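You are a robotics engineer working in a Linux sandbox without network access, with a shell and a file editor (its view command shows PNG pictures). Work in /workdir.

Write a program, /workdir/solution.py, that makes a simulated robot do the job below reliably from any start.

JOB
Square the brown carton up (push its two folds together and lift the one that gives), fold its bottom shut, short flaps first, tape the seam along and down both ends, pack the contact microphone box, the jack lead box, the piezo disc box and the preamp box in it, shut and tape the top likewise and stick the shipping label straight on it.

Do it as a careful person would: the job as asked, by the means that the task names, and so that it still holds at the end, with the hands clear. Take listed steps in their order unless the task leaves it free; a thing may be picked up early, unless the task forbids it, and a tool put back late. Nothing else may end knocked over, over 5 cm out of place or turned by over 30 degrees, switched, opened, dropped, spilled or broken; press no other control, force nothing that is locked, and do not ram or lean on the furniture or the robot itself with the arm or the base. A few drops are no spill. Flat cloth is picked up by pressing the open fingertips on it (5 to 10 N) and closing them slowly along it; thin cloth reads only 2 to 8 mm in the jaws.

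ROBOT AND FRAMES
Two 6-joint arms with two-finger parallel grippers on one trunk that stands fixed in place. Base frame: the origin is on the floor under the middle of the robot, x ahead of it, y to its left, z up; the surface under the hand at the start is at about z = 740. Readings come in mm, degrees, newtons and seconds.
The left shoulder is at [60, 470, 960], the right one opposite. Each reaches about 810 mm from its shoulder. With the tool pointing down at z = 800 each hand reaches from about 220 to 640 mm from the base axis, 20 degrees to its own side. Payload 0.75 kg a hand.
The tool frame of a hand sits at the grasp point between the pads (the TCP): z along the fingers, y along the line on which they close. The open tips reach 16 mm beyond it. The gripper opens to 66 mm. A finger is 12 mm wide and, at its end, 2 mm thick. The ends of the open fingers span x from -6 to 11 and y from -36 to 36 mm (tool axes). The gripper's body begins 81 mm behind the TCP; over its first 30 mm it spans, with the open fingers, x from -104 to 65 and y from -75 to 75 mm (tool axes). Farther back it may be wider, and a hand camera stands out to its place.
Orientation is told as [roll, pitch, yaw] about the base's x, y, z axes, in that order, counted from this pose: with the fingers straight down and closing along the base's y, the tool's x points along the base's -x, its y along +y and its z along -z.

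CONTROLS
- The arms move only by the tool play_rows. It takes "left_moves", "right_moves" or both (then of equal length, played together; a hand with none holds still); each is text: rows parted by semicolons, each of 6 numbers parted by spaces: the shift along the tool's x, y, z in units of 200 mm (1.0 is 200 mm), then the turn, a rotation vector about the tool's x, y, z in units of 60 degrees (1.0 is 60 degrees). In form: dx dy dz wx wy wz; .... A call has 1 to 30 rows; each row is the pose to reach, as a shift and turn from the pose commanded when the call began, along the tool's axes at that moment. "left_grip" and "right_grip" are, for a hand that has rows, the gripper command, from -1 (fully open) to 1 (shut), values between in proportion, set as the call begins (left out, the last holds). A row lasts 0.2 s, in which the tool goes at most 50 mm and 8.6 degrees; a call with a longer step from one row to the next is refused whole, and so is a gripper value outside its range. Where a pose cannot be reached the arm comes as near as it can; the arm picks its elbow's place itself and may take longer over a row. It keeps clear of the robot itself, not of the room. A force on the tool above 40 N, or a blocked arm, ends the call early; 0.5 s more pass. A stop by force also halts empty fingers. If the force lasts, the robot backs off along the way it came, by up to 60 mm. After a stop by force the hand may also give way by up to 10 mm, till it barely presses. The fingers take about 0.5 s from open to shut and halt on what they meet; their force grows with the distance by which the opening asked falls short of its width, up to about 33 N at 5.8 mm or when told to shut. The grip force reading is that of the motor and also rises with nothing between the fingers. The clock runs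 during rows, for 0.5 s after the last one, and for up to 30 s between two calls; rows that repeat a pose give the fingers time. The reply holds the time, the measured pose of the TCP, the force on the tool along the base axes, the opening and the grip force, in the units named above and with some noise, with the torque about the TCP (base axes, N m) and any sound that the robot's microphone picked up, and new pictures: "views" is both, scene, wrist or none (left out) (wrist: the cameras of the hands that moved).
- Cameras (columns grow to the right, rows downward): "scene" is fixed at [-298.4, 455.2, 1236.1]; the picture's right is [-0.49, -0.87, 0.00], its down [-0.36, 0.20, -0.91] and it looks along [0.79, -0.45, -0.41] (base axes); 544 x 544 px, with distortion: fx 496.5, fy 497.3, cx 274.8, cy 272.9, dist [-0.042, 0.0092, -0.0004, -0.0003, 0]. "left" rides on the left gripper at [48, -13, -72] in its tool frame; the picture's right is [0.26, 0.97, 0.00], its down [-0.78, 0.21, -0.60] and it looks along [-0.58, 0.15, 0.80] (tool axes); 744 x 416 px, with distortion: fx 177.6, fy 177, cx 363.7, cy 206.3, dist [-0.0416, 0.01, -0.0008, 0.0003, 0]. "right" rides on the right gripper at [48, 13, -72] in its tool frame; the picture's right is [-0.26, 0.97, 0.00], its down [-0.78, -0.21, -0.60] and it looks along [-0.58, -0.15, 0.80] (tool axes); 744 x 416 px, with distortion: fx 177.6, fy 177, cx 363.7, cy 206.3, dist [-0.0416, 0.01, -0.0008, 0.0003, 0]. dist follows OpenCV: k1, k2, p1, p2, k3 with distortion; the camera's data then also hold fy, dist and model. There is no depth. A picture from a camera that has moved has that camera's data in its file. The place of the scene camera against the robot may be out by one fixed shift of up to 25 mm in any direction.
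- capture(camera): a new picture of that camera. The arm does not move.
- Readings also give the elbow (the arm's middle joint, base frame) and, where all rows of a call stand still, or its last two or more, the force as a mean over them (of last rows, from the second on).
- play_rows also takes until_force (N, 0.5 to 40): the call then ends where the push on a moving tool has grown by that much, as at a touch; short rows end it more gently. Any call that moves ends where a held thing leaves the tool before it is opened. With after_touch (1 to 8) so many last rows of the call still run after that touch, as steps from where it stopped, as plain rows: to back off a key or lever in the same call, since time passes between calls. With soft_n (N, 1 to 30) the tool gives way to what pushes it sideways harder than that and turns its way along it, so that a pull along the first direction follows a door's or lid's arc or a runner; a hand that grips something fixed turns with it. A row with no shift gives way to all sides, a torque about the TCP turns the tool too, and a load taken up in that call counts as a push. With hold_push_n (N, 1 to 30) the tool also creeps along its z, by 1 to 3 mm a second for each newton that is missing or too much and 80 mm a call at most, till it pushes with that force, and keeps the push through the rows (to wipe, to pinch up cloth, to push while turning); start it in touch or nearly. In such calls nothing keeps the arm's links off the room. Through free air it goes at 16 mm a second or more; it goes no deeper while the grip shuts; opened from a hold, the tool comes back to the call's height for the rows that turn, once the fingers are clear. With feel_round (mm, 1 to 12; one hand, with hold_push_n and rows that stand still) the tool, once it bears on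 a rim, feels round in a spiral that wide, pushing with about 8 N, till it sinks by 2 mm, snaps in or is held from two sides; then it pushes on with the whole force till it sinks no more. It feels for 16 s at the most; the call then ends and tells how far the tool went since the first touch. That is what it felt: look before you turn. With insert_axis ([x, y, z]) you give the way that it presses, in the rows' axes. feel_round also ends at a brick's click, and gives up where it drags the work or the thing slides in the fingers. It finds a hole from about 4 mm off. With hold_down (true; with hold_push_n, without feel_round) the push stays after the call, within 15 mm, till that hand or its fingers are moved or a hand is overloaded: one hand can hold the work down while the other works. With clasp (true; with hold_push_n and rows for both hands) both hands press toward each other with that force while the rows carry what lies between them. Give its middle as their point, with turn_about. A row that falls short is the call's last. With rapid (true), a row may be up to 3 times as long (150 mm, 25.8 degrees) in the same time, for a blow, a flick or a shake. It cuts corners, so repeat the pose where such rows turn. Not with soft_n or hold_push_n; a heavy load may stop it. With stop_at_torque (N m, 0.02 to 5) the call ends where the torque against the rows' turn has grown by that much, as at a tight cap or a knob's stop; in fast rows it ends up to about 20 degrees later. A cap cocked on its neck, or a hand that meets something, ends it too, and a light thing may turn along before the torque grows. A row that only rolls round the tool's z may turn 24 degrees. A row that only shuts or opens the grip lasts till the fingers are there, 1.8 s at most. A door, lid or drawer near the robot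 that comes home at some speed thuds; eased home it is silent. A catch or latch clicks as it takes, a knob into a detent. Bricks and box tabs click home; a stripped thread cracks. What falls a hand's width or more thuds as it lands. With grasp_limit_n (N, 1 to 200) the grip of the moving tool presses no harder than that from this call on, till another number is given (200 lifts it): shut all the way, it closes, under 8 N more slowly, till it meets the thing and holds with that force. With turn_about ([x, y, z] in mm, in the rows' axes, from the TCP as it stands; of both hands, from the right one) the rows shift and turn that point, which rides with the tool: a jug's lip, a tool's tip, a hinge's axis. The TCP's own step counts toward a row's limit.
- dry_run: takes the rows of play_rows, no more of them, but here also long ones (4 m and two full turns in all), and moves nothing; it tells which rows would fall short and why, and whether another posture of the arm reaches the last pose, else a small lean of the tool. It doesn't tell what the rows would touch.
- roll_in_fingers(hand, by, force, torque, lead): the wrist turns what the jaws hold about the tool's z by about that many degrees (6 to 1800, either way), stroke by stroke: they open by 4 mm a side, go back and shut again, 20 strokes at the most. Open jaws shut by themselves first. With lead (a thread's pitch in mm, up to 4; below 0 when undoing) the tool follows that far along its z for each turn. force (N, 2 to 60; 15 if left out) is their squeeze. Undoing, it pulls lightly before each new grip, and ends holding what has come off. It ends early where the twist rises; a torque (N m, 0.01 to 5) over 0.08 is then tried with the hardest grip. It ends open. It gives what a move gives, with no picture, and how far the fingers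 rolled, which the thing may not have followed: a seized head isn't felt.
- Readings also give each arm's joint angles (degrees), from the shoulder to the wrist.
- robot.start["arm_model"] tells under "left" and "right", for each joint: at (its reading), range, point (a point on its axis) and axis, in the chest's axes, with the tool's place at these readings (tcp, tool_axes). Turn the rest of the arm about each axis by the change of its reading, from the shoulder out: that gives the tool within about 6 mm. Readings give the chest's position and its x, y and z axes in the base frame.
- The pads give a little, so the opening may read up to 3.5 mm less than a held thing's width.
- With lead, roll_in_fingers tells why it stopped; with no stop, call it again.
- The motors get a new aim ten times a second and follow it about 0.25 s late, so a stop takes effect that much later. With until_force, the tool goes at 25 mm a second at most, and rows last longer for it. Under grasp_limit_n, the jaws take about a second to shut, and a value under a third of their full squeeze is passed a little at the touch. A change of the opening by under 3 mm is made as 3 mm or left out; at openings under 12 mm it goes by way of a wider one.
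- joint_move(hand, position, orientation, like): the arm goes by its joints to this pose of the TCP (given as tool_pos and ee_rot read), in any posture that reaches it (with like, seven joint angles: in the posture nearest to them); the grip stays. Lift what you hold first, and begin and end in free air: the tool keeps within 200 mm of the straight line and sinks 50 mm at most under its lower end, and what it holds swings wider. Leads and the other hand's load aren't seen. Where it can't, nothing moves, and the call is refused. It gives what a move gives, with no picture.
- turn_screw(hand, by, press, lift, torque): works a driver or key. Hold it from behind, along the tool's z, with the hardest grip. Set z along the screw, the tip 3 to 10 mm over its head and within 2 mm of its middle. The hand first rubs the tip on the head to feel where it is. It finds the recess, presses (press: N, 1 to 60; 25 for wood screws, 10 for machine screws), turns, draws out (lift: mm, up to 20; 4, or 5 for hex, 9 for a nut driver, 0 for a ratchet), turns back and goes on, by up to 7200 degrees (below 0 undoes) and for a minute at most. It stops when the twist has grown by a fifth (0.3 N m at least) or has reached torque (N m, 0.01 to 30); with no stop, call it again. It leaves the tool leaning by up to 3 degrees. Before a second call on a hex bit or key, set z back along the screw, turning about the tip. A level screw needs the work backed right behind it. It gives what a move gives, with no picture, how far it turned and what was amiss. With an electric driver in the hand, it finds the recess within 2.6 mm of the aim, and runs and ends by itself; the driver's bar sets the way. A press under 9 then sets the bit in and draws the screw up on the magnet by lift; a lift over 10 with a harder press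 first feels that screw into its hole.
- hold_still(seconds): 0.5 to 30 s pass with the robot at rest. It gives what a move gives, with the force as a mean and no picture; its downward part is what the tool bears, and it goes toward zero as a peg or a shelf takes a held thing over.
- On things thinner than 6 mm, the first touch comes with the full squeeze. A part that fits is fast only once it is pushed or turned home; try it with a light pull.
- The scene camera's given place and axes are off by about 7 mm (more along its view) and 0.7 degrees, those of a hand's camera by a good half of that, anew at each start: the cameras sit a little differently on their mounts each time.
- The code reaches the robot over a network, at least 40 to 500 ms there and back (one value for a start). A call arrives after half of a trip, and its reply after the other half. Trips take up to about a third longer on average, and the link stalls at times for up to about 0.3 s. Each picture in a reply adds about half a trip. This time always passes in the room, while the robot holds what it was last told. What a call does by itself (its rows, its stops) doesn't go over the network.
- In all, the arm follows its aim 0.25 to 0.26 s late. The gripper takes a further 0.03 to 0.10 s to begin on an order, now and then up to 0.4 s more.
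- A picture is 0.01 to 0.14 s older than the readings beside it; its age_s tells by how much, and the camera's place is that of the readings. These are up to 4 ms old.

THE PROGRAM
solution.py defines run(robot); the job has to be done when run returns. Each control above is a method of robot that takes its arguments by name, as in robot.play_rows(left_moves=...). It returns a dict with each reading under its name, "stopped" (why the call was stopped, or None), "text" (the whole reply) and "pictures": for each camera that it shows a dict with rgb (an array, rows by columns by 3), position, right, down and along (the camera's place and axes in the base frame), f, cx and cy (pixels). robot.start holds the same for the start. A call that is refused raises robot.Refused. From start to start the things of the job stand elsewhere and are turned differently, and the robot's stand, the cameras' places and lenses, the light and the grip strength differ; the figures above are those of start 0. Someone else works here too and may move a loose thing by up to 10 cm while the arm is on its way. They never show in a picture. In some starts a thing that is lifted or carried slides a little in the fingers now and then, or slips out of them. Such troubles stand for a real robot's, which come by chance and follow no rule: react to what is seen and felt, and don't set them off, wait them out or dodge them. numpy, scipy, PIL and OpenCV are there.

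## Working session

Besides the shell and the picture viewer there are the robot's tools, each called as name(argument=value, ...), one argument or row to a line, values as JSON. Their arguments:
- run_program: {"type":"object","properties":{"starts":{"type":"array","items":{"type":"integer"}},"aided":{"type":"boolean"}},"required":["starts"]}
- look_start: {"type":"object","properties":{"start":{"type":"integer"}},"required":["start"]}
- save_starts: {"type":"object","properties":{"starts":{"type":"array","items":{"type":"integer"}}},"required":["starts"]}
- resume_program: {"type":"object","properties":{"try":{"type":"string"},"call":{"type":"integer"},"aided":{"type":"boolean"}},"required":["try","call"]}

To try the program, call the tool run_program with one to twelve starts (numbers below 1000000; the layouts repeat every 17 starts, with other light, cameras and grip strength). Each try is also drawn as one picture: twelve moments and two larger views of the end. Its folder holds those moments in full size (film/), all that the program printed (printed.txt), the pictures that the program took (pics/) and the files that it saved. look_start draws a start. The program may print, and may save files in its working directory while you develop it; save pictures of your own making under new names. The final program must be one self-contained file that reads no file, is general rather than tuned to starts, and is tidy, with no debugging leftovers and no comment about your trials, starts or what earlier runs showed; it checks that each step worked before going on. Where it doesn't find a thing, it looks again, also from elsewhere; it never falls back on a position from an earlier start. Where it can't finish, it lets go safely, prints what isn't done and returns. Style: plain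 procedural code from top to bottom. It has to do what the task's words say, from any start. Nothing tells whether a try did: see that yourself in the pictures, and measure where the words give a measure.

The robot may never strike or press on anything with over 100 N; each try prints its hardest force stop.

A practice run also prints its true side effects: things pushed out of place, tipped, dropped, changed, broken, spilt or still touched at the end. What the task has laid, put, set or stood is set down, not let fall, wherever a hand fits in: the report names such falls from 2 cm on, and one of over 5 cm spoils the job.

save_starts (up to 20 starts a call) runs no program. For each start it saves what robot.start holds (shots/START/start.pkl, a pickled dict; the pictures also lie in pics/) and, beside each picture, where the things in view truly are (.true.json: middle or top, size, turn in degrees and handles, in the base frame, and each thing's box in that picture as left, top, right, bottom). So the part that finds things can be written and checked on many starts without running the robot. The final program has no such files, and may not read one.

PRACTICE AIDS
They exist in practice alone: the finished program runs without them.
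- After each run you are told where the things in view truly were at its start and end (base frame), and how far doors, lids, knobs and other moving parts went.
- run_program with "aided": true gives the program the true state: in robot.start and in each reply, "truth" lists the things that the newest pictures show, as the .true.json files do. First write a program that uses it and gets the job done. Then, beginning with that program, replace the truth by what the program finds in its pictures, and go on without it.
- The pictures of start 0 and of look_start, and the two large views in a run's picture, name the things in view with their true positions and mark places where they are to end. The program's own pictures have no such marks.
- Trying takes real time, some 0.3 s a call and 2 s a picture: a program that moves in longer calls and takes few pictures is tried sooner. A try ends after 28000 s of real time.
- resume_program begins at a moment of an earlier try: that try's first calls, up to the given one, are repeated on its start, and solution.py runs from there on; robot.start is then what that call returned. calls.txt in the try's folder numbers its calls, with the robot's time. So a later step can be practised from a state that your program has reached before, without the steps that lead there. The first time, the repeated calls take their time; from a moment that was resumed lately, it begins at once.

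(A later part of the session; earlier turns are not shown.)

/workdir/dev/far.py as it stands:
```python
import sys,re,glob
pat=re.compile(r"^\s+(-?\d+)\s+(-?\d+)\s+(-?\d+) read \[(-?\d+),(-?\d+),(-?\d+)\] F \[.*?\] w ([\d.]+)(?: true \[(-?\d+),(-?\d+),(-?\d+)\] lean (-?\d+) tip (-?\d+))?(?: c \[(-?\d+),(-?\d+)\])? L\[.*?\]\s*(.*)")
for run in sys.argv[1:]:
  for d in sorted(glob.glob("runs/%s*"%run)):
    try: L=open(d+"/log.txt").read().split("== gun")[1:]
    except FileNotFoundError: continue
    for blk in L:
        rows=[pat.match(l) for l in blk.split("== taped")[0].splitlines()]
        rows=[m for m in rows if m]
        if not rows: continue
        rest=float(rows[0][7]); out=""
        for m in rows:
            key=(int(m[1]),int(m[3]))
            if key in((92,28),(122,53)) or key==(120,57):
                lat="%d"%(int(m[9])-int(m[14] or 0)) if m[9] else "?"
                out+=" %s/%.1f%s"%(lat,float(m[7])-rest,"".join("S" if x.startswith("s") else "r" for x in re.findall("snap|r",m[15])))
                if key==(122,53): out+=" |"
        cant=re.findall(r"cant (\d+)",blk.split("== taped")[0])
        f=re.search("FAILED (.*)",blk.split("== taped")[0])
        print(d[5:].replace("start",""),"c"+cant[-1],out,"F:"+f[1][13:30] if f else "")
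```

run_program(
  starts=[236,237,239,241,244,233,217,215,250,251],
  aided=true,
)

```text
start 236: the program ran to its end; ended at 1235 s after 727 calls; force stops 0; side effects: none; picture: runs/116_start236/film.png
truly, at the start (base frame, mm): brown carton middle [425.0, 85.0, 742.0], turned -90.0 degrees; contact microphone box middle [559.0, 308.0, 767.0], turned -7.0 degrees; brown carton inside top [382.0, 85.0, 818.0], turned -90.0 degrees; jack lead box middle [363.0, 453.0, 762.0], turned -107.0 degrees; piezo disc box middle [308.0, 236.0, 762.0], turned -81.0 degrees; preamp box middle [477.0, 384.0, 766.0], turned -85.0 degrees; shipping label middle [448.0, -426.0, 815.0], turned -98.0 degrees; brown carton back bottom flap middle [338.0, -65.0, 751.0], turned to 0.0 degrees (shut 90.0, open 0.0); brown carton back wall middle [425.0, -65.0, 751.0], turned to 178.0 degrees (shut 90.0, open 0.0); brown carton front bottom flap middle [338.0, 85.0, 742.0], turned to 0.0 degrees (shut 90.0, open 0.0); brown carton left bottom flap middle [342.0, 115.0, 748.0], turned to 0.0 degrees (shut 90.0, open 0.0); brown carton back top flap middle [511.0, -65.0, 751.0], turned to 0.0 degrees (shut 90.0, open 0.0); brown carton left wall middle [425.0, 115.0, 748.0], turned to 2.0 degrees (shut 90.0, open 0.0); order board middle [456.0, 337.0, 744.0], turned -85.0 degrees; brown carton front top flap middle [511.0, 85.0, 742.0], turned to 0.0 degrees (shut 90.0, open 0.0); brown carton left top flap middle [507.0, 115.0, 748.0], turned to 0.0 degrees (shut 90.0, open 0.0)
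truly, at the end (base frame, mm): brown carton middle [427.0, 13.0, 790.0], turned -41.0 degrees; shipping label middle [353.0, -70.0, 840.0], turned 50.0 degrees; order board middle [456.0, 337.0, 744.0], turned -85.0 degrees; red tape gun middle [446.0, -256.0, 769.0], turned 2.0 degrees; label feeder middle [473.0, -429.0, 777.0], turned -98.0 degrees; brown carton back top flap middle [349.0, -72.0, 838.0], turned to 90.4 degrees (shut 90.0, open 0.0); brown carton right top flap middle [427.0, -89.0, 833.0], turned to 92.1 degrees (shut 90.0, open 0.0); brown carton back wall middle [324.0, -101.0, 790.0], turned to 89.4 degrees (shut 90.0, open 0.0); brown carton right wall middle [456.0, -114.0, 790.0], turned to 90.6 degrees (shut 90.0, open 0.0); brown carton front top flap middle [402.0, -15.0, 838.0], turned to 90.4 degrees (shut 90.0, open 0.0); brown carton left top flap middle [324.0, 1.0, 832.0], turned to 93.7 degrees (shut 90.0, open 0.0); brown carton left wall middle [295.0, 27.0, 790.0], turned to 90.6 degrees (shut 90.0, open 0.0)
truly, parts that move: brown carton back bottom flap turns from 90 (shut) to 0 (open) degrees: 0 at the start, -14.7 to 90.4 on the way, 90.1 at the end; brown carton back wall turns from 90 (shut) to 0 (open) degrees: 178 at the start, 45 to 178 on the way, 89.4 at the end; brown carton front bottom flap turns from 90 (shut) to 0 (open) degrees: 0 at the start, -0.6 to 90.4 on the way, 90.1 at the end; brown carton left bottom flap turns from 90 (shut) to 0 (open) degrees: 0 at the start, -0.4 to 148.9 on the way, 89.8 at the end; brown carton back top flap turns from 90 (shut) to 0 (open) degrees: 0 at the start, -52.8 to 90.5 on the way, 90.4 at the end; brown carton left wall turns from 90 (shut) to 0 (open) degrees: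 2 at the start, 2 to 135 on the way, 90.6 at the end; brown carton front top flap turns from 90 (shut) to 0 (open) degrees: 0 at the start, -52.1 to 90.5 on the way, 90.4 at the end; brown carton left top flap turns from 90 (shut) to 0 (open) degrees: 0 at the start, -2 to 155 on the way, 93.7 at the end
The carton is packed, taped and labelled.

start 237: the program ran to its end; ended at 1176 s after 719 calls; force stops 0; side effects: none; picture: runs/116_start237/film.png
truly, at the start (base frame, mm): brown carton middle [475.0, 35.0, 742.0], turned -90.0 degrees; contact microphone box middle [512.0, 381.0, 767.0], turned -77.0 degrees; brown carton inside top [432.0, 35.0, 818.0], turned -90.0 degrees; jack lead box middle [381.0, 328.0, 765.0], turned -28.0 degrees; piezo disc box middle [637.0, 232.0, 761.0], turned 45.0 degrees; preamp box middle [499.0, 203.0, 764.0], turned 88.0 degrees; shipping label middle [454.0, -485.0, 815.0], turned -79.0 degrees; brown carton left bottom flap middle [392.0, 65.0, 748.0], turned to 0.0 degrees (shut 90.0, open 0.0); order board middle [502.0, 316.0, 744.0], turned -78.0 degrees; brown carton back bottom flap middle [388.0, -115.0, 751.0], turned to 0.0 degrees (shut 90.0, open 0.0); brown carton left wall middle [475.0, 65.0, 748.0], turned to 2.0 degrees (shut 90.0, open 0.0); brown carton front bottom flap middle [388.0, 35.0, 742.0], turned to 0.0 degrees (shut 90.0, open 0.0); brown carton right bottom flap middle [392.0, -145.0, 744.0], turned to -0.0 degrees (shut 90.0, open 0.0); brown carton back wall middle [475.0, -115.0, 751.0], turned to 178.0 degrees (shut 90.0, open 0.0); brown carton left top flap middle [557.0, 65.0, 748.0], turned to 0.0 degrees (shut 90.0, open 0.0); brown carton front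 top flap middle [561.0, 35.0, 742.0], turned to 0.0 degrees (shut 90.0, open 0.0)
truly, at the end (base frame, mm): brown carton middle [419.0, 20.0, 790.0], turned -39.0 degrees; shipping label middle [350.0, -68.0, 840.0], turned 50.0 degrees; red tape gun middle [480.0, -324.0, 769.0], turned 6.0 degrees; label feeder middle [480.0, -480.0, 777.0], turned -79.0 degrees; order board middle [502.0, 316.0, 744.0], turned -78.0 degrees; brown carton back top flap middle [347.0, -71.0, 838.0], turned to 90.5 degrees (shut 90.0, open 0.0); brown carton right top flap middle [424.0, -84.0, 832.0], turned to 92.9 degrees (shut 90.0, open 0.0); brown carton back wall middle [323.0, -101.0, 790.0], turned to 90.7 degrees (shut 90.0, open 0.0); brown carton right wall middle [454.0, -108.0, 790.0], turned to 89.3 degrees (shut 90.0, open 0.0); brown carton front top flap middle [395.0, -10.0, 838.0], turned to 90.5 degrees (shut 90.0, open 0.0); brown carton left top flap middle [318.0, 3.0, 832.0], turned to 93.4 degrees (shut 90.0, open 0.0); brown carton left wall middle [288.0, 27.0, 790.0], turned to 89.3 degrees (shut 90.0, open 0.0); brown carton left bottom flap middle [318.0, 3.0, 745.0], turned to 89.7 degrees (shut 90.0, open 0.0); brown carton front bottom flap middle [395.0, -10.0, 742.0], turned to 90.0 degrees (shut 90.0, open 0.0)
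truly, parts that move: brown carton left bottom flap turns from 90 (shut) to 0 (open) degrees: 0 at the start, -0.3 to 160.3 on the way, 89.7 at the end; brown carton back bottom flap turns from 90 (shut) to 0 (open) degrees: 0 at the start, -21.6 to 90.8 on the way, 90.3 at the end; brown carton left wall turns from 90 (shut) to 0 (open) degrees: 2 at the start, 2 to 135 on the way, 89.3 at the end; brown carton front bottom flap turns from 90 (shut) to 0 (open) degrees: 0 at the start, -0.5 to 90.7 on the way, 90 at the end; brown carton right bottom flap turns from 90 (shut) to 0 (open) degrees: -0 at the start, -0.2 to 154.1 on the way, 89.7 at the end; brown carton back wall turns from 90 (shut) to 0 (open) degrees: 178 at the start, 45 to 178 on the way, 90.7 at the end; brown carton left top flap turns from 90 (shut) to 0 (open) degrees: 0 at the start, -1.4 to 154.8 on the way, 93.4 at the end; brown carton front top flap turns from 90 (shut) to 0 (open) degrees: 0 at the start, -53.9 to 90.6 on the way, 90.5 at the end
The carton is packed, taped and labelled.

start 239: the program ran to its end; ended at 1137 s after 697 calls; force stops 0; side effects: none; picture: runs/116_start239/film.png
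truly, at the start (base frame, mm): brown carton middle [474.0, 35.0, 742.0], turned -90.0 degrees; contact microphone box middle [589.0, 403.0, 766.0], turned 26.0 degrees; brown carton inside top [432.0, 35.0, 818.0], turned -90.0 degrees; jack lead box middle [510.0, 260.0, 765.0], turned 84.0 degrees; piezo disc box middle [629.0, 251.0, 760.0], turned -130.0 degrees; preamp box middle [358.0, 365.0, 766.0], turned 18.0 degrees; shipping label middle [500.0, -476.0, 815.0], turned -92.0 degrees; brown carton back bottom flap middle [388.0, -115.0, 751.0], turned to 0.0 degrees (shut 90.0, open 0.0); brown carton left bottom flap middle [392.0, 65.0, 748.0], turned to 0.0 degrees (shut 90.0, open 0.0); order board middle [466.0, 313.0, 744.0], turned -99.0 degrees; brown carton left wall middle [474.0, 65.0, 748.0], turned to 2.0 degrees (shut 90.0, open 0.0); brown carton front bottom flap middle [388.0, 35.0, 742.0], turned to 0.0 degrees (shut 90.0, open 0.0); brown carton back wall middle [475.0, -115.0, 751.0], turned to 178.0 degrees (shut 90.0, open 0.0); brown carton left top flap middle [557.0, 65.0, 748.0], turned to 0.0 degrees (shut 90.0, open 0.0); brown carton front top flap middle [561.0, 35.0, 742.0], turned to 0.0 degrees (shut 90.0, open 0.0); brown carton back top flap middle [561.0, -115.0, 751.0], turned to 0.0 degrees (shut 90.0, open 0.0)
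truly, at the end (base frame, mm): brown carton middle [432.0, 24.0, 790.0], turned -40.0 degrees; shipping label middle [365.0, -63.0, 840.0], turned 50.0 degrees; red tape gun middle [475.0, -312.0, 769.0], turned 9.0 degrees; order board middle [466.0, 313.0, 744.0], turned -99.0 degrees; brown carton back top flap middle [359.0, -66.0, 838.0], turned to 90.4 degrees (shut 90.0, open 0.0); brown carton right top flap middle [435.0, -81.0, 832.0], turned to 93.9 degrees (shut 90.0, open 0.0); brown carton back wall middle [335.0, -95.0, 790.0], turned to 91.3 degrees (shut 90.0, open 0.0); label feeder middle [526.0, -477.0, 777.0], turned -92.0 degrees; brown carton right wall middle [464.0, -105.0, 790.0], turned to 88.7 degrees (shut 90.0, open 0.0); brown carton front top flap middle [407.0, -5.0, 838.0], turned to 90.4 degrees (shut 90.0, open 0.0); brown carton left top flap middle [331.0, 9.0, 832.0], turned to 94.0 degrees (shut 90.0, open 0.0); brown carton left wall middle [302.0, 33.0, 790.0], turned to 88.7 degrees (shut 90.0, open 0.0)
truly, parts that move: brown carton back bottom flap turns from 90 (shut) to 0 (open) degrees: 0 at the start, -23 to 90.4 on the way, 90.1 at the end; brown carton left bottom flap turns from 90 (shut) to 0 (open) degrees: 0 at the start, -0.2 to 152.1 on the way, 89.8 at the end; brown carton left wall turns from 90 (shut) to 0 (open) degrees: 2 at the start, 2 to 135 on the way, 88.7 at the end; brown carton front bottom flap turns from 90 (shut) to 0 (open) degrees: 0 at the start, -1.4 to 90.4 on the way, 90.2 at the end; brown carton back wall turns from 90 (shut) to 0 (open) degrees: 178 at the start, 45 to 178 on the way, 91.3 at the end; brown carton left top flap turns from 90 (shut) to 0 (open) degrees: 0 at the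 start, -1.6 to 155.9 on the way, 94 at the end; brown carton front top flap turns from 90 (shut) to 0 (open) degrees: 0 at the start, -49.5 to 90.5 on the way, 90.4 at the end; brown carton back top flap turns from 90 (shut) to 0 (open) degrees: 0 at the start, -53 to 90.5 on the way, 90.4 at the end
The carton is packed, taped and labelled.

start 241: the program ran to its end; ended at 1185 s after 701 calls; force stops 0; side effects: none; picture: runs/116_start241/film.png
truly, at the start (base frame, mm): brown carton middle [425.0, 85.0, 742.0], turned -90.0 degrees; contact microphone box middle [596.0, 409.0, 767.0], turned -77.0 degrees; brown carton inside top [382.0, 85.0, 818.0], turned -90.0 degrees; jack lead box middle [487.0, 449.0, 765.0], turned -171.0 degrees; piezo disc box middle [566.0, 288.0, 763.0], turned -48.0 degrees; preamp box middle [464.0, 299.0, 766.0], turned 98.0 degrees; shipping label middle [448.0, -424.0, 815.0], turned -102.0 degrees; brown carton back bottom flap middle [338.0, -65.0, 751.0], turned to 0.0 degrees (shut 90.0, open 0.0); order board middle [464.0, 355.0, 744.0], turned -84.0 degrees; brown carton back wall middle [425.0, -65.0, 751.0], turned to 178.0 degrees (shut 90.0, open 0.0); brown carton front bottom flap middle [338.0, 85.0, 742.0], turned to 0.0 degrees (shut 90.0, open 0.0); brown carton left bottom flap middle [342.0, 115.0, 748.0], turned to 0.0 degrees (shut 90.0, open 0.0); brown carton left wall middle [425.0, 115.0, 748.0], turned to 2.0 degrees (shut 90.0, open 0.0); brown carton back top flap middle [511.0, -65.0, 751.0], turned to 0.0 degrees (shut 90.0, open 0.0); red tape gun middle [417.0, -259.0, 769.0], turned 11.0 degrees; brown carton front top flap middle [511.0, 85.0, 742.0], turned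 to 0.0 degrees (shut 90.0, open 0.0)
truly, at the end (base frame, mm): brown carton middle [430.0, 23.0, 790.0], turned -39.0 degrees; shipping label middle [359.0, -63.0, 840.0], turned 51.0 degrees; red tape gun middle [417.0, -256.0, 769.0], turned 11.0 degrees; label feeder middle [473.0, -429.0, 777.0], turned -102.0 degrees; order board middle [464.0, 355.0, 744.0], turned -84.0 degrees; brown carton back top flap middle [355.0, -65.0, 838.0], turned to 90.4 degrees (shut 90.0, open 0.0); brown carton back wall middle [331.0, -94.0, 790.0], turned to 88.7 degrees (shut 90.0, open 0.0); brown carton right top flap middle [434.0, -79.0, 831.0], turned to 94.9 degrees (shut 90.0, open 0.0); brown carton right wall middle [463.0, -103.0, 790.0], turned to 91.3 degrees (shut 90.0, open 0.0); brown carton front top flap middle [406.0, -7.0, 838.0], turned to 90.4 degrees (shut 90.0, open 0.0); brown carton left top flap middle [326.0, 7.0, 832.0], turned to 93.8 degrees (shut 90.0, open 0.0); brown carton left wall middle [297.0, 31.0, 790.0], turned to 91.3 degrees (shut 90.0, open 0.0)
truly, parts that move: brown carton back bottom flap turns from 90 (shut) to 0 (open) degrees: 0 at the start, -23.5 to 90.5 on the way, 90.2 at the end; brown carton back wall turns from 90 (shut) to 0 (open) degrees: 178 at the start, 45 to 178 on the way, 88.7 at the end; brown carton front bottom flap turns from 90 (shut) to 0 (open) degrees: 0 at the start, -1.5 to 90.5 on the way, 90.2 at the end; brown carton left bottom flap turns from 90 (shut) to 0 (open) degrees: 0 at the start, 0 to 156.7 on the way, 89.9 at the end; brown carton left wall turns from 90 (shut) to 0 (open) degrees: 2 at the start, 2 to 135 on the way, 91.3 at the end; brown carton back top flap turns from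 90 (shut) to 0 (open) degrees: 0 at the start, -52.4 to 90.5 on the way, 90.4 at the end; brown carton front top flap turns from 90 (shut) to 0 (open) degrees: 0 at the start, -48.1 to 90.6 on the way, 90.4 at the end; brown carton left top flap turns from 90 (shut) to 0 (open) degrees: 0 at the start, -1.4 to 155.6 on the way, 93.8 at the end
The carton is packed, taped and labelled.

start 244: the program ran to its end; ended at 1363 s after 728 calls; force stops 0; side effects: none; picture: runs/116_start244/film.png
truly, at the start (base frame, mm): brown carton middle [425.0, 85.0, 742.0], turned -90.0 degrees; contact microphone box middle [520.0, 455.0, 763.0], turned 92.0 degrees; brown carton inside top [382.0, 85.0, 818.0], turned -90.0 degrees; jack lead box middle [394.0, 381.0, 765.0], turned 175.0 degrees; piezo disc box middle [557.0, 289.0, 763.0], turned -170.0 degrees; preamp box middle [310.0, 347.0, 766.0], turned 160.0 degrees; shipping label middle [437.0, -427.0, 815.0], turned -81.0 degrees; order board middle [452.0, 339.0, 744.0], turned -96.0 degrees; brown carton back bottom flap middle [338.0, -65.0, 751.0], turned to 0.0 degrees (shut 90.0, open 0.0); brown carton left bottom flap middle [342.0, 115.0, 748.0], turned to 0.0 degrees (shut 90.0, open 0.0); brown carton left wall middle [425.0, 115.0, 748.0], turned to 2.0 degrees (shut 90.0, open 0.0); brown carton back wall middle [425.0, -65.0, 751.0], turned to 178.0 degrees (shut 90.0, open 0.0); brown carton front bottom flap middle [338.0, 85.0, 742.0], turned to 0.0 degrees (shut 90.0, open 0.0); brown carton left top flap middle [507.0, 115.0, 748.0], turned to 0.0 degrees (shut 90.0, open 0.0); brown carton front top flap middle [511.0, 85.0, 742.0], turned to 0.0 degrees (shut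 90.0, open 0.0); brown carton back top flap middle [511.0, -65.0, 751.0], turned to 0.0 degrees (shut 90.0, open 0.0)
truly, at the end (base frame, mm): brown carton middle [429.0, 17.0, 790.0], turned -40.0 degrees; shipping label middle [357.0, -67.0, 840.0], turned 52.0 degrees; label feeder middle [462.0, -423.0, 777.0], turned -81.0 degrees; red tape gun middle [432.0, -250.0, 769.0], turned 9.0 degrees; order board middle [452.0, 339.0, 744.0], turned -96.0 degrees; brown carton back top flap middle [353.0, -71.0, 838.0], turned to 90.5 degrees (shut 90.0, open 0.0); brown carton right top flap middle [432.0, -85.0, 832.0], turned to 93.6 degrees (shut 90.0, open 0.0); brown carton back wall middle [329.0, -100.0, 790.0], turned to 89.1 degrees (shut 90.0, open 0.0); brown carton right wall middle [461.0, -110.0, 790.0], turned to 90.9 degrees (shut 90.0, open 0.0); brown carton front top flap middle [404.0, -13.0, 838.0], turned to 90.4 degrees (shut 90.0, open 0.0); brown carton left top flap middle [325.0, 2.0, 832.0], turned to 93.9 degrees (shut 90.0, open 0.0); brown carton left wall middle [296.0, 26.0, 790.0], turned to 90.9 degrees (shut 90.0, open 0.0)
truly, parts that move: brown carton back bottom flap turns from 90 (shut) to 0 (open) degrees: 0 at the start, -17.5 to 90.3 on the way, 90 at the end; brown carton left bottom flap turns from 90 (shut) to 0 (open) degrees: 0 at the start, 0 to 148.6 on the way, 89.7 at the end; brown carton left wall turns from 90 (shut) to 0 (open) degrees: 2 at the start, 2 to 135 on the way, 90.9 at the end; brown carton back wall turns from 90 (shut) to 0 (open) degrees: 178 at the start, 45 to 178 on the way, 89.1 at the end; brown carton front bottom flap turns from 90 (shut) to 0 (open) degrees: 0 at the start, -1.2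 to 90.3 on the way, 90 at the end; brown carton left top flap turns from 90 (shut) to 0 (open) degrees: 0 at the start, -1.8 to 155.4 on the way, 93.9 at the end; brown carton front top flap turns from 90 (shut) to 0 (open) degrees: 0 at the start, -53.8 to 90.5 on the way, 90.4 at the end; brown carton back top flap turns from 90 (shut) to 0 (open) degrees: 0 at the start, -52.4 to 90.6 on the way, 90.5 at the end
The carton is packed, taped and labelled.

start 233: the program ran to its end; ended at 1267 s after 691 calls; force stops 0; side effects: none; picture: runs/116_start233/film.png
truly, at the start (base frame, mm): contact microphone box middle [587.0, 382.0, 766.0], turned 121.0 degrees; brown carton inside top [382.0, 35.0, 818.0], turned -90.0 degrees; jack lead box middle [401.0, 325.0, 765.0], turned 145.0 degrees; piezo disc box middle [305.0, 426.0, 761.0], turned -165.0 degrees; preamp box middle [280.0, 212.0, 763.0], turned 18.0 degrees; shipping label middle [451.0, -479.0, 815.0], turned -102.0 degrees; brown carton back bottom flap middle [338.0, -115.0, 751.0], turned to 0.0 degrees (shut 90.0, open 0.0); brown carton front bottom flap middle [338.0, 35.0, 742.0], turned to 0.0 degrees (shut 90.0, open 0.0); brown carton left bottom flap middle [342.0, 65.0, 748.0], turned to 0.0 degrees (shut 90.0, open 0.0); order board middle [433.0, 324.0, 744.0], turned -86.0 degrees; brown carton back wall middle [425.0, -115.0, 751.0], turned to 178.0 degrees (shut 90.0, open 0.0); brown carton left wall middle [424.0, 65.0, 748.0], turned to 2.0 degrees (shut 90.0, open 0.0); brown carton back top flap middle [511.0, -115.0, 751.0], turned to 0.0 degrees (shut 90.0, open 0.0); brown carton left top flap middle [507.0, 65.0, 748.0], turned to 0.0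 degrees (shut 90.0, open 0.0); brown carton front top flap middle [511.0, 35.0, 742.0], turned to 0.0 degrees (shut 90.0, open 0.0); red tape gun middle [437.0, -312.0, 769.0], turned 4.0 degrees
truly, at the end (base frame, mm): brown carton middle [425.0, 23.0, 790.0], turned -37.0 degrees; shipping label middle [359.0, -66.0, 840.0], turned 55.0 degrees; red tape gun middle [430.0, -313.0, 769.0], turned 1.0 degrees; order board middle [433.0, 324.0, 744.0], turned -86.0 degrees; brown carton back top flap middle [352.0, -66.0, 838.0], turned to 90.4 degrees (shut 90.0, open 0.0); label feeder middle [477.0, -485.0, 777.0], turned -102.0 degrees; brown carton back wall middle [329.0, -97.0, 790.0], turned to 88.2 degrees (shut 90.0, open 0.0); brown carton right top flap middle [433.0, -77.0, 833.0], turned to 91.5 degrees (shut 90.0, open 0.0); brown carton right wall middle [462.0, -101.0, 790.0], turned to 91.8 degrees (shut 90.0, open 0.0); brown carton front top flap middle [402.0, -8.0, 838.0], turned to 90.3 degrees (shut 90.0, open 0.0); brown carton left top flap middle [322.0, 4.0, 831.0], turned to 94.3 degrees (shut 90.0, open 0.0); brown carton left wall middle [292.0, 28.0, 790.0], turned to 91.8 degrees (shut 90.0, open 0.0)
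truly, parts that move: brown carton back bottom flap turns from 90 (shut) to 0 (open) degrees: 0 at the start, -14.1 to 90.4 on the way, 90.1 at the end; brown carton front bottom flap turns from 90 (shut) to 0 (open) degrees: 0 at the start, -1.5 to 90.4 on the way, 90 at the end; brown carton left bottom flap turns from 90 (shut) to 0 (open) degrees: 0 at the start, -0.1 to 152.1 on the way, 89.7 at the end; brown carton back wall turns from 90 (shut) to 0 (open) degrees: 178 at the start, 45 to 178 on the way, 88.2 at the end; brown carton left wall turns from 90 (shut) to 0 (open) degrees: 2 at the start, 2 to 135 on the way, 91.8 at the end; brown carton back top flap turns from 90 (shut) to 0 (open) degrees: 0 at the start, -51.5 to 90.5 on the way, 90.4 at the end; brown carton left top flap turns from 90 (shut) to 0 (open) degrees: 0 at the start, -2.1 to 156.9 on the way, 94.3 at the end; brown carton front top flap turns from 90 (shut) to 0 (open) degrees: 0 at the start, -54.9 to 90.4 on the way, 90.3 at the end
The carton is packed, taped and labelled.

start 217: the program ran to its end; ended at 1143 s after 696 calls; force stops 0; side effects: none; picture: runs/116_start217/film.png
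truly, at the start (base frame, mm): brown carton middle [425.0, 85.0, 742.0], turned -90.0 degrees; contact microphone box middle [609.0, 284.0, 767.0], turned 5.0 degrees; brown carton inside top [382.0, 85.0, 818.0], turned -90.0 degrees; jack lead box middle [379.0, 378.0, 765.0], turned 148.0 degrees; piezo disc box middle [323.0, 247.0, 763.0], turned 35.0 degrees; preamp box middle [450.0, 279.0, 766.0], turned 130.0 degrees; shipping label middle [400.0, -435.0, 815.0], turned -88.0 degrees; order board middle [464.0, 328.0, 744.0], turned -88.0 degrees; brown carton back bottom flap middle [338.0, -65.0, 751.0], turned to 0.0 degrees (shut 90.0, open 0.0); brown carton front bottom flap middle [338.0, 85.0, 742.0], turned to 0.0 degrees (shut 90.0, open 0.0); brown carton back wall middle [425.0, -65.0, 751.0], turned to 178.0 degrees (shut 90.0, open 0.0); brown carton left bottom flap middle [342.0, 115.0, 748.0], turned to 0.0 degrees (shut 90.0, open 0.0); brown carton left wall middle [425.0, 115.0, 748.0], turned to 2.0 degrees (shut 90.0, open 0.0); brown carton left top flap middle [507.0, 115.0, 748.0], turned to 0.0 degrees (shut 90.0, open 0.0); brown carton front top flap middle [511.0, 85.0, 742.0], turned to 0.0 degrees (shut 90.0, open 0.0); brown carton back top flap middle [511.0, -65.0, 751.0], turned to 0.0 degrees (shut 90.0, open 0.0)
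truly, at the end (base frame, mm): brown carton middle [422.0, 16.0, 790.0], turned -41.0 degrees; shipping label middle [350.0, -69.0, 840.0], turned 51.0 degrees; label feeder middle [426.0, -435.0, 777.0], turned -88.0 degrees; red tape gun middle [436.0, -262.0, 769.0], turned 7.0 degrees; order board middle [464.0, 327.0, 744.0], turned -88.0 degrees; brown carton back top flap middle [345.0, -70.0, 838.0], turned to 90.3 degrees (shut 90.0, open 0.0); brown carton right top flap middle [423.0, -86.0, 834.0], turned to 90.4 degrees (shut 90.0, open 0.0); brown carton back wall middle [320.0, -99.0, 790.0], turned to 89.0 degrees (shut 90.0, open 0.0); brown carton right wall middle [452.0, -111.0, 790.0], turned to 91.0 degrees (shut 90.0, open 0.0); brown carton front top flap middle [397.0, -13.0, 838.0], turned to 90.3 degrees (shut 90.0, open 0.0); brown carton left top flap middle [318.0, 3.0, 834.0], turned to 90.7 degrees (shut 90.0, open 0.0); brown carton left wall middle [290.0, 28.0, 790.0], turned to 91.0 degrees (shut 90.0, open 0.0)
truly, parts that move: brown carton back bottom flap turns from 90 (shut) to 0 (open) degrees: 0 at the start, -12.3 to 90.3 on the way, 90 at the end; brown carton front bottom flap turns from 90 (shut) to 0 (open) degrees: 0 at the start, -1.5 to 90.3 on the way, 90 at the end; brown carton back wall turns from 90 (shut) to 0 (open) degrees: 178 at the start, 45 to 178 on the way, 89 at the end; brown carton left bottom flap turns from 90 (shut) to 0 (open) degrees: 0 at the start, -0.3 to 149.5 on the way, 89.8 at the end; brown carton left wall turns from 90 (shut) to 0 (open) degrees: 2 at the start, 2 to 135 on the way, 91 at the end; brown carton left top flap turns from 90 (shut) to 0 (open) degrees: 0 at the start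, -2 to 152 on the way, 90.7 at the end; brown carton front top flap turns from 90 (shut) to 0 (open) degrees: 0 at the start, -53.5 to 90.4 on the way, 90.3 at the end; brown carton back top flap turns from 90 (shut) to 0 (open) degrees: 0 at the start, -54.5 to 90.4 on the way, 90.3 at the end
The carton is packed, taped and labelled.

start 215: the program ran to its end; ended at 1212 s after 699 calls; force stops 0; side effects: none; picture: runs/116_start215/film.png
truly, at the start (base frame, mm): brown carton middle [425.0, -15.0, 742.0], turned -90.0 degrees; contact microphone box middle [569.0, 289.0, 767.0], turned 34.0 degrees; brown carton inside top [382.0, -15.0, 818.0], turned -90.0 degrees; jack lead box middle [399.0, 316.0, 765.0], turned -99.0 degrees; piezo disc box middle [532.0, 163.0, 763.0], turned 10.0 degrees; preamp box middle [399.0, 230.0, 766.0], turned -67.0 degrees; shipping label middle [428.0, -527.0, 815.0], turned -97.0 degrees; order board middle [452.0, 248.0, 744.0], turned -81.0 degrees; brown carton left bottom flap middle [342.0, 15.0, 748.0], turned to 0.0 degrees (shut 90.0, open 0.0); brown carton left wall middle [425.0, 15.0, 748.0], turned to 2.0 degrees (shut 90.0, open 0.0); brown carton front bottom flap middle [338.0, -15.0, 742.0], turned to 0.0 degrees (shut 90.0, open 0.0); brown carton left top flap middle [507.0, 15.0, 748.0], turned to 0.0 degrees (shut 90.0, open 0.0); brown carton back bottom flap middle [338.0, -165.0, 751.0], turned to 0.0 degrees (shut 90.0, open 0.0); brown carton front top flap middle [511.0, -15.0, 742.0], turned to 0.0 degrees (shut 90.0, open 0.0); brown carton back wall middle [425.0, -165.0, 751.0], turned to 178.0 degrees (shut 90.0, open 0.0); brown carton back top flap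 middle [511.0, -165.0, 751.0], turned to 0.0 degrees (shut 90.0, open 0.0)
truly, at the end (base frame, mm): brown carton middle [427.0, 18.0, 790.0], turned -39.0 degrees; shipping label middle [355.0, -67.0, 840.0], turned 53.0 degrees; red tape gun middle [440.0, -367.0, 769.0], turned 9.0 degrees; order board middle [452.0, 248.0, 744.0], turned -81.0 degrees; brown carton back top flap middle [351.0, -69.0, 838.0], turned to 90.4 degrees (shut 90.0, open 0.0); brown carton back wall middle [327.0, -99.0, 790.0], turned to 88.0 degrees (shut 90.0, open 0.0); brown carton right top flap middle [432.0, -82.0, 833.0], turned to 91.4 degrees (shut 90.0, open 0.0); label feeder middle [454.0, -530.0, 777.0], turned -97.0 degrees; brown carton right wall middle [460.0, -107.0, 790.0], turned to 92.0 degrees (shut 90.0, open 0.0); brown carton front top flap middle [403.0, -12.0, 838.0], turned to 90.3 degrees (shut 90.0, open 0.0); brown carton left top flap middle [322.0, 1.0, 831.0], turned to 94.6 degrees (shut 90.0, open 0.0); brown carton left wall middle [294.0, 26.0, 790.0], turned to 92.0 degrees (shut 90.0, open 0.0)
truly, parts that move: brown carton left bottom flap turns from 90 (shut) to 0 (open) degrees: 0 at the start, -0.3 to 154.7 on the way, 89.8 at the end; brown carton left wall turns from 90 (shut) to 0 (open) degrees: 2 at the start, 2 to 135 on the way, 92 at the end; brown carton front bottom flap turns from 90 (shut) to 0 (open) degrees: 0 at the start, -1.4 to 90.5 on the way, 90.2 at the end; brown carton left top flap turns from 90 (shut) to 0 (open) degrees: 0 at the start, -1.5 to 157.6 on the way, 94.6 at the end; brown carton back bottom flap turns from 90 (shut) to 0 (open) degrees: 0 at the start, -23 to 90.4 on the way, 90.1 at the end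; brown carton front top flap turns from 90 (shut) to 0 (open) degrees: 0 at the start, -54.5 to 90.4 on the way, 90.3 at the end; brown carton back wall turns from 90 (shut) to 0 (open) degrees: 178 at the start, 45 to 178 on the way, 88 at the end; brown carton back top flap turns from 90 (shut) to 0 (open) degrees: 0 at the start, -52.7 to 90.5 on the way, 90.4 at the end
The carton is packed, taped and labelled.

start 250: the program ran to its end; ended at 1214 s after 710 calls; force stops 0; side effects: none; picture: runs/116_start250/film.png
truly, at the start (base frame, mm): brown carton middle [425.0, 35.0, 742.0], turned -90.0 degrees; contact microphone box middle [587.0, 382.0, 766.0], turned 121.0 degrees; brown carton inside top [382.0, 35.0, 818.0], turned -90.0 degrees; jack lead box middle [401.0, 325.0, 765.0], turned 145.0 degrees; piezo disc box middle [305.0, 425.0, 761.0], turned -165.0 degrees; preamp box middle [281.0, 212.0, 763.0], turned 18.0 degrees; shipping label middle [451.0, -479.0, 815.0], turned -102.0 degrees; brown carton front bottom flap middle [338.0, 35.0, 742.0], turned to 0.0 degrees (shut 90.0, open 0.0); brown carton back bottom flap middle [338.0, -115.0, 751.0], turned to 0.0 degrees (shut 90.0, open 0.0); brown carton left bottom flap middle [342.0, 65.0, 748.0], turned to 0.0 degrees (shut 90.0, open 0.0); brown carton back wall middle [425.0, -115.0, 751.0], turned to 178.0 degrees (shut 90.0, open 0.0); brown carton left wall middle [425.0, 65.0, 748.0], turned to 2.0 degrees (shut 90.0, open 0.0); order board middle [433.0, 324.0, 744.0], turned -86.0 degrees; brown carton front top flap middle [511.0, 35.0, 742.0], turned to 0.0 degrees (shut 90.0, open 0.0); brown carton left top flap middle [507.0, 65.0,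 748.0], turned to 0.0 degrees (shut 90.0, open 0.0); brown carton back top flap middle [511.0, -115.0, 751.0], turned to 0.0 degrees (shut 90.0, open 0.0)
truly, at the end (base frame, mm): brown carton middle [428.0, 23.0, 790.0], turned -38.0 degrees; shipping label middle [361.0, -63.0, 840.0], turned 53.0 degrees; red tape gun middle [438.0, -310.0, 769.0], turned 3.0 degrees; order board middle [433.0, 324.0, 744.0], turned -86.0 degrees; label feeder middle [477.0, -485.0, 777.0], turned -102.0 degrees; brown carton back top flap middle [353.0, -65.0, 838.0], turned to 90.3 degrees (shut 90.0, open 0.0); brown carton back wall middle [329.0, -95.0, 790.0], turned to 88.1 degrees (shut 90.0, open 0.0); brown carton right top flap middle [434.0, -77.0, 834.0], turned to 90.0 degrees (shut 90.0, open 0.0); brown carton right wall middle [463.0, -102.0, 790.0], turned to 91.9 degrees (shut 90.0, open 0.0); brown carton front top flap middle [404.0, -7.0, 838.0], turned to 90.3 degrees (shut 90.0, open 0.0); brown carton left top flap middle [324.0, 5.0, 833.0], turned to 91.6 degrees (shut 90.0, open 0.0); brown carton left wall middle [294.0, 30.0, 790.0], turned to 91.9 degrees (shut 90.0, open 0.0)
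truly, parts that move: brown carton front bottom flap turns from 90 (shut) to 0 (open) degrees: 0 at the start, -1.5 to 90.3 on the way, 90.1 at the end; brown carton back bottom flap turns from 90 (shut) to 0 (open) degrees: 0 at the start, -14.1 to 90.4 on the way, 90.1 at the end; brown carton left bottom flap turns from 90 (shut) to 0 (open) degrees: 0 at the start, -0.2 to 152.5 on the way, 89.8 at the end; brown carton back wall turns from 90 (shut) to 0 (open) degrees: 178 at the start, 45 to 178 on the way, 88.1 at the end; brown carton left wall turns from 90 (shut) to 0 (open) degrees: 2 at the start, 2 to 135 on the way, 91.9 at the end; brown carton front top flap turns from 90 (shut) to 0 (open) degrees: 0 at the start, -53.3 to 90.4 on the way, 90.3 at the end; brown carton left top flap turns from 90 (shut) to 0 (open) degrees: 0 at the start, -1.8 to 153.4 on the way, 91.6 at the end; brown carton back top flap turns from 90 (shut) to 0 (open) degrees: 0 at the start, -54.1 to 90.4 on the way, 90.3 at the end
The carton is packed, taped and labelled.

start 251: the program ran to its end; ended at 1438 s after 719 calls; force stops 0; side effects: none; picture: runs/116_start251/film.png
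truly, at the start (base frame, mm): brown carton middle [425.0, 85.0, 742.0], turned -90.0 degrees; contact microphone box middle [609.0, 284.0, 767.0], turned 5.0 degrees; brown carton inside top [382.0, 85.0, 818.0], turned -90.0 degrees; jack lead box middle [379.0, 378.0, 765.0], turned 148.0 degrees; piezo disc box middle [323.0, 247.0, 763.0], turned 35.0 degrees; preamp box middle [450.0, 279.0, 766.0], turned 130.0 degrees; shipping label middle [400.0, -435.0, 815.0], turned -88.0 degrees; brown carton left bottom flap middle [342.0, 115.0, 748.0], turned to 0.0 degrees (shut 90.0, open 0.0); brown carton left wall middle [425.0, 115.0, 748.0], turned to 2.0 degrees (shut 90.0, open 0.0); order board middle [464.0, 328.0, 744.0], turned -88.0 degrees; brown carton front bottom flap middle [338.0, 85.0, 742.0], turned to 0.0 degrees (shut 90.0, open 0.0); brown carton back bottom flap middle [338.0, -65.0, 751.0], turned to 0.0 degrees (shut 90.0, open 0.0); brown carton left top flap middle [507.0, 115.0, 748.0], turned to 0.0 degrees (shut 90.0, open 0.0); brown carton back wall middle [425.0, -65.0, 751.0], turned to 178.0 degrees (shut 90.0, open 0.0); brown carton front top flap middle [511.0, 85.0, 742.0], turned to 0.0 degrees (shut 90.0, open 0.0); brown carton back top flap middle [511.0, -65.0, 751.0], turned to 0.0 degrees (shut 90.0, open 0.0)
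truly, at the end (base frame, mm): brown carton middle [426.0, 14.0, 790.0], turned -39.0 degrees; shipping label middle [356.0, -73.0, 840.0], turned 53.0 degrees; label feeder middle [426.0, -434.0, 777.0], turned -88.0 degrees; red tape gun middle [440.0, -263.0, 769.0], turned 7.0 degrees; order board middle [464.0, 327.0, 744.0], turned -88.0 degrees; brown carton back top flap middle [352.0, -75.0, 838.0], turned to 90.5 degrees (shut 90.0, open 0.0); brown carton back wall middle [329.0, -105.0, 790.0], turned to 89.2 degrees (shut 90.0, open 0.0); brown carton right top flap middle [432.0, -88.0, 830.0], turned to 95.9 degrees (shut 90.0, open 0.0); brown carton right wall middle [461.0, -113.0, 790.0], turned to 90.8 degrees (shut 90.0, open 0.0); brown carton front top flap middle [403.0, -16.0, 838.0], turned to 90.5 degrees (shut 90.0, open 0.0); brown carton left top flap middle [324.0, -3.0, 832.0], turned to 93.1 degrees (shut 90.0, open 0.0); brown carton left wall middle [294.0, 21.0, 790.0], turned to 90.8 degrees (shut 90.0, open 0.0)
truly, parts that move: brown carton left bottom flap turns from 90 (shut) to 0 (open) degrees: 0 at the start, -0.9 to 147.9 on the way, 89.7 at the end; brown carton left wall turns from 90 (shut) to 0 (open) degrees: 2 at the start, 2 to 135 on the way, 90.8 at the end; brown carton front bottom flap turns from 90 (shut) to 0 (open) degrees: 0 at the start, -1.5 to 90.3 on the way, 90.1 at the end; brown carton back bottom flap turns from 90 (shut) to 0 (open) degrees: 0 at the start, -12.5 to 90.3 on the way, 90 at the end; brown carton left top flap turns from 90 (shut) to 0 (open) degrees: 0 at the start, -1.4 to 155.2 on the way, 93.1 at the end; brown carton back wall turns from 90 (shut) to 0 (open) degrees: 178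 at the start, 45 to 178 on the way, 89.2 at the end; brown carton front top flap turns from 90 (shut) to 0 (open) degrees: 0 at the start, -52.1 to 90.6 on the way, 90.5 at the end; brown carton back top flap turns from 90 (shut) to 0 (open) degrees: 0 at the start, -52.6 to 90.5 on the way, 90.5 at the end
The carton is packed, taped and labelled.
```

```bash
cd /workdir; python3 dev/far.py 116 | cut -c1-160; grep -h "stood\|laid t" runs/116_*/log.txt | cut -c60-150; grep -c "== gun" runs/116_*/log.txt; grep -h "tails" runs/116_*/log.txt | awk '{gsub(/[\[\]]/,""); m=9; for(i=3;i<=NF;i++) if($i<m) m=$i; printf "%s:%s ", $2, m} END{print ""}'; grep "!!\|FAILED\|DROPPED\|SLID\|MOVED\|DRAG" runs/116_*/log.txt | cut -c6-170
```

```text
116_215 c0  -6/0.0r -6/0.0 | -5/0.9r -7/1.2 -9/1.2r -9/1.2 -9/1.2 
116_215 c0  -2/0.0r -5/0.0 | 3/0.7r 1/1.0 -3/1.2r 3/1.2 -1/1.2Sr 
116_217 c0  -2/0.0r -2/0.0 | 2/1.3 -3/2.1r -4/2.4 -5/2.4 -6/2.6 
116_217 c0  -3/0.0 -3/0.0 | -3/1.9r 0/1.9r 2/1.9Sr -3/1.9r -3/1.9 
116_233 c0  -4/0.0r -3/0.0 | 6/1.6 5/1.7r 4/1.9 3/1.9 3/1.9 
116_233 c0  -154/0.2 1/0.0 | 3/1.9r 12/1.9 10/1.9rSr 8/1.7 7/1.7r 
116_236 c0  -4/0.0 -2/0.0 | -12/2.2r -13/2.2r -13/2.2 -17/2.2 -19/2.2 
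116_236 c0  0/0.0 2/0.0 | 5/1.6r 9/1.6rSr 14/1.6 14/1.6 10/1.2 
116_237 c0  -5/0.1r -7/0.1 | -2/1.7r -9/2.2r -7/2.4 -9/2.4 -15/2.4 
116_237 c0  -10/0.0r -12/0.0 | -12/1.1r -15/1.6r -14/1.8Sr -9/1.8 -14/1.8r 
116_239 c0  1/0.0r -1/0.0 | 2/0.9r 2/1.1r 2/1.1 0/1.1 -2/1.1 
116_239 c0  1/0.0r 3/0.0 | 4/1.1r 10/1.1r 6/1.1Sr 5/1.1 2/1.1r 
116_241 c0  -5/0.0r -7/0.0 | -2/1.0r -5/1.3 -3/1.3r -5/1.3 -3/1.3 
116_241 c0  -2/0.0r -7/0.0 | 1/1.0r 1/1.3 4/1.3r 1/1.3Sr 0/1.6r 
116_244 c0  -6/0.0 -20/0.0 | 4/1.1r 11/1.3 8/1.3 4/1.3r 3/1.5 
116_244 c0  -2/0.0 -1/0.0 | 4/1.3r 2/1.3r 2/1.5Sr 0/1.5 0/1.5 
116_250 c0  -1/0.1rr 0/0.1 | 3/1.5r -1/2.0r -1/2.0 0/2.0 2/2.0 
116_250 c0  -4/0.0r -4/0.0 | 0/1.1r 2/1.2r -1/1.6Sr 3/1.6 2/1.7r 
116_251 c0  -5/0.0r -3/0.0 | -5/1.3r -8/2.1r -3/2.1 -5/2.1 -6/2.1 
116_251 c0  -11/0.0r -13/0.0 | -17/2.1r -6/2.4 -11/2.7rSr -15/2.7r -15/2.7 
.0 | r [423,-58,988] off [-1,4,10] F [2,2,9] w 2.4
.0 | r [422,-21,987] off [-2,4,9] F [0,2,11] w 2.9
.0 | r [421,-38,979] off [-2,2,1] F [2,2,5] w 2.7
.0 | r [426,-25,980] off [2,0,3] F [0,1,4] w 2.5
.0 | r [421,-32,983] off [-3,3,6] F [1,2,7] w 2.4
.0 | r [422,-40,983] off [0,1,5] F [2,2,6] w 2.3
.0 | r [428,-27,983] off [5,-2,5] F [1,2,7] w 2.3
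0.0 | r [423,-24,982] off [0,1,5] F [1,1,6] w 2.5
0.0 | r [423,-40,980] off [0,1,2] F [3,1,4] w 2.6
.0 | r [422,-23,983] off [0,2,5] F [2,2,5] w 2.4
runs/116_start215/log.txt:2
runs/116_start217/log.txt:2
runs/116_start233/log.txt:2
runs/116_start236/log.txt:2
runs/116_start237/log.txt:2
runs/116_start239/log.txt:2
runs/116_start241/log.txt:2
runs/116_start244/log.txt:2
runs/116_start250/log.txt:2
runs/116_start251/log.txt:2
1:0.73 -1:0.08 1:0.3 -1:0.12 1:0.72 -1:0.08 1:0.37 -1:0.08 1:0.75 -1:0.08 1:0.4 -1:0.09 1:0.71 -1:0.12 1:0.42 -1:0.12 1:0.71 -1:0.16 1:0.44 -1:0.13 1:0.68 -1:0.15 1:0.48 -1:0.15 1:0.71 -1:0.11 1:0.3 -1:0.14 1:0.68 -1:0.17 1:0.39 -1:0.14 1:0.78 -1:0.08 1:0.34 -1:0.11 1:0.75 -1:0.22 1:0.48 -1:0.16 
116_start215/log.txt:   !! 668.5 stopped in row 6 (left hand): the held thing left the tool; the commanded pose is now the measured one
116_start215/log.txt:   !! 858.4 stopped in row 2 (left hand): the held thing left the tool; the commanded pose is now the measured one
116_start215/log.txt:   !! 859.1 stopped in row 2 (right hand): the held thing left the tool; the commanded pose is now the measured one
116_start217/log.txt:   !! 258.7 stopped in row 12 (right hand): the held thing left the tool; the commanded pose is now the measured one
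116_start233/log.txt:   !! 882.5 stopped in row 4 (right hand): the held thing left the tool; the commanded pose is now the measured one
116_start233/log.txt:   !! 1128.4 right hand out of reach, approached as far as the arm can: row 4 (row 4: the arm can't take that pose from this posture; short by 
116_start236/log.txt:   !! 249.1 stopped in row 1 (right hand): the held thing left the tool; the commanded pose is now the measured one
116_start236/log.txt:   !! 816.8 stopped in row 4 (right hand): the held thing left the tool; the commanded pose is now the measured one
116_start236/log.txt:   !! 1098.8 right hand out of reach, approached as far as the arm can: row 3 (row 3: the arm can't take that pose from this posture; short by 
116_start237/log.txt:   !! 264.3 stopped in row 1 (left hand): the held thing left the tool; the commanded pose is now the measured one
116_start237/log.txt:   !! 800.5 stopped in row 1 (left hand): the held thing left the tool; the commanded pose is now the measured one
116_start239/log.txt:   !! 217.5 stopped in row 1 (left hand): the held thing left the tool; the commanded pose is now the measured one
116_start239/log.txt:   !! 786.4 stopped in row 1 (left hand): the held thing left the tool; the commanded pose is now the measured one
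116_start239/log.txt:   !! 1009.5 right hand out of reach, approached as far as the arm can: row 18 (row 18: the arm can't take that pose from this posture; short b
116_start241/log.txt:   !! 276.2 stopped in row 2 (right hand): the held thing left the tool; the commanded pose is now the measured one
116_start244/log.txt:   !! 263.2 stopped in row 1 (right hand): the held thing left the tool; the commanded pose is now the measured one
116_start244/log.txt:   !! 724.4 stopped in row 6 (left hand): the held thing left the tool; the commanded pose is now the measured one
116_start244/log.txt:   !! 915.5 stopped in row 1 (left hand): the held thing left the tool; the commanded pose is now the measured one
116_start250/log.txt:   !! 248.5 stopped in row 4 (right hand): the held thing left the tool; the commanded pose is now the measured one
116_start250/log.txt:   !! 250.6 stopped in row 1 (right hand): the held thing left the tool; the commanded pose is now the measured one
116_start250/log.txt:   !! 254.0 stopped in row 11 (right hand): the held thing left the tool; the commanded pose is now the measured one
116_start250/log.txt:   !! 257.3 stopped in row 12 (right hand): the held thing left the tool; the commanded pose is now the measured one
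116_start250/log.txt:   !! 709.6 stopped in row 7 (left hand): the held thing left the tool; the commanded pose is now the measured one
116_start250/log.txt:   !! 837.2 stopped in row 1 (left hand): the held thing left the tool; the commanded pose is now the measured one
116_start250/log.txt:   !! 841.9 stopped in row 7 (right hand): the held thing left the tool; the commanded pose is now the measured one
116_start251/log.txt:   !! 294.0 stopped in row 5 (left hand): the held thing left the tool; the commanded pose is now the measured one
116_start251/log.txt:   !! 767.5 stopped in row 8 (left hand): the held thing left the tool; the commanded pose is now the measured one
116_start251/log.txt:   !! 1007.9 stopped in row 1 (right hand): the held thing left the tool; the commanded pose is now the measured one
```

```bash
cd /workdir && cat dev/ends.py; python3 dev/ends.py 116; grep -B6 -A4 "out of reach" runs/116_start233/log.txt runs/116_start239/log.txt runs/116_start236/log.txt | cut -c15-240
```

```text
import sys, glob, cv2, numpy as np
rows = []
for d in sorted(glob.glob("/workdir/runs/%s*/ends.jpg" % sys.argv[1])):
    im = cv2.imread(d); h = 240; n = im.shape[0] // h
    tiles = [im[h * r:h * r + h, 360 * c + 70:360 * c + 290] for r in (0, n - 1) for c in (0, 2)]
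    t = cv2.resize(np.hstack(tiles), None, fx=0.62, fy=0.62, interpolation=cv2.INTER_AREA)
    cv2.putText(t, d.split("/")[3][9:], (2, 14), 0, 0.5, (255, 0, 255), 2); rows.append(t)
while len(rows) % 2: rows.append(rows[0] * 0)
cv2.imwrite("/workdir/v/m.png", np.vstack([np.hstack([a, a[:, :8] * 0, b]) for a, b in zip(rows[::2], rows[1::2])]))
233/log.txt-  tails -1 [0.12 0.1  0.09 0.1  0.1 ]
233/log.txt-== s9 t=1106.1
233/log.txt-  see#173 carton 0.90 [380,-40,791] phi 142 th 88 90/92/90/92 || [377,-36,790] yaw -37 tilt 90 phi 143 th 92 b ?/?/?/? t 90/94/90/92
233/log.txt-  see#175 label 0.92 [452,-484,815] phi -13 tilt 0 || err [1, -5, 0] yaw -1 tilt 0
233/log.txt-turn -10 25
233/log.txt-  room r 13 baseR step 0/11 ball 14 at [183, -403, 1097]
233/log.txt:   !! 1128.4 right hand out of reach, approached as far as the arm can: row 4 (row 4: the arm can't take that pose from this posture; short by 
233/log.txt-nipped t=1142.1 | r [392,-468,822] off [0,0,1] F [-9,1,3] w 3.5
233/log.txt-   label along -325 across -309 yaw 25 tilt 0 z [815.0, 820.0]
233/log.txt-  see#177 label 0.91* [-1,-1,1] phi 1 tilt 35 || err [3, -3, 1] yaw 37 tilt 39
233/log.txt-== label t=1169.8

239/log.txt-  tails -1 [0.22 0.18 0.16 0.16 0.15]
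239/log.txt-== s9 t=991.0
239/log.txt-  see#173 carton 0.91 [381,-41,791] phi 140 th 91 90/92/90/92 || [384,-37,790] yaw -40 tilt 90 phi 140 th 89 b ?/?/?/? t 90/94/90/94
239/log.txt-  see#175 label 0.94 [493,-481,815] phi -2 tilt 0 || err [-7, -5, 0] yaw -0 tilt 0
239/log.txt-turn -10 25
239/log.txt-  room r 21 baseR step 0/11 ball 14 at [204, -439, 1096]
239/log.txt:   !! 1009.5 right hand out of reach, approached as far as the arm can: row 18 (row 18: the arm can't take that pose from this posture; short b
239/log.txt-nipped t=1022.3 | r [435,-476,828] off [4,-1,8] F [-9,-1,5] w 0.0
239/log.txt-   label along -373 across -261 yaw 38 tilt 0 z [815.0, 829.0]
239/log.txt-  see#177 label 0.93* [1,3,3] phi -0 tilt 35 || err [-6, -4, 1] yaw 40 tilt 39
239/log.txt-== label t=1049.0

236/log.txt-  tails -1 [0.18 0.15 0.13 0.12 0.12]
236/log.txt-== s9 t=1078.7
236/log.txt-  see#173 carton 0.90 [379,-41,791] phi 140 th 90 90/92/90/92 || [376,-44,790] yaw -41 tilt 90 phi 139 th 91 b ?/?/?/? t 90/94/90/93
236/log.txt-  see#175 label 0.91 [457,-423,814] phi -8 tilt 0 || err [9, 3, -1] yaw 0 tilt 0
236/log.txt-turn -10 25
236/log.txt-  room r 19 slab step 2/11 ball 9 at [230, -360, 892]
236/log.txt:   !! 1098.8 right hand out of reach, approached as far as the arm can: row 3 (row 3: the arm can't take that pose from this posture; short by 
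236/log.txt-nipped t=1117.1 | r [396,-412,823] off [0,0,3] F [-4,2,2] w 2.5
236/log.txt-   label along -305 across -241 yaw 33 tilt 0 z [815.0, 822.0]
236/log.txt-  see#177 label 0.92* [2,1,4] phi -0 tilt 35 || err [1, 4, 2] yaw 41 tilt 39
236/log.txt-== label t=1144.1
```

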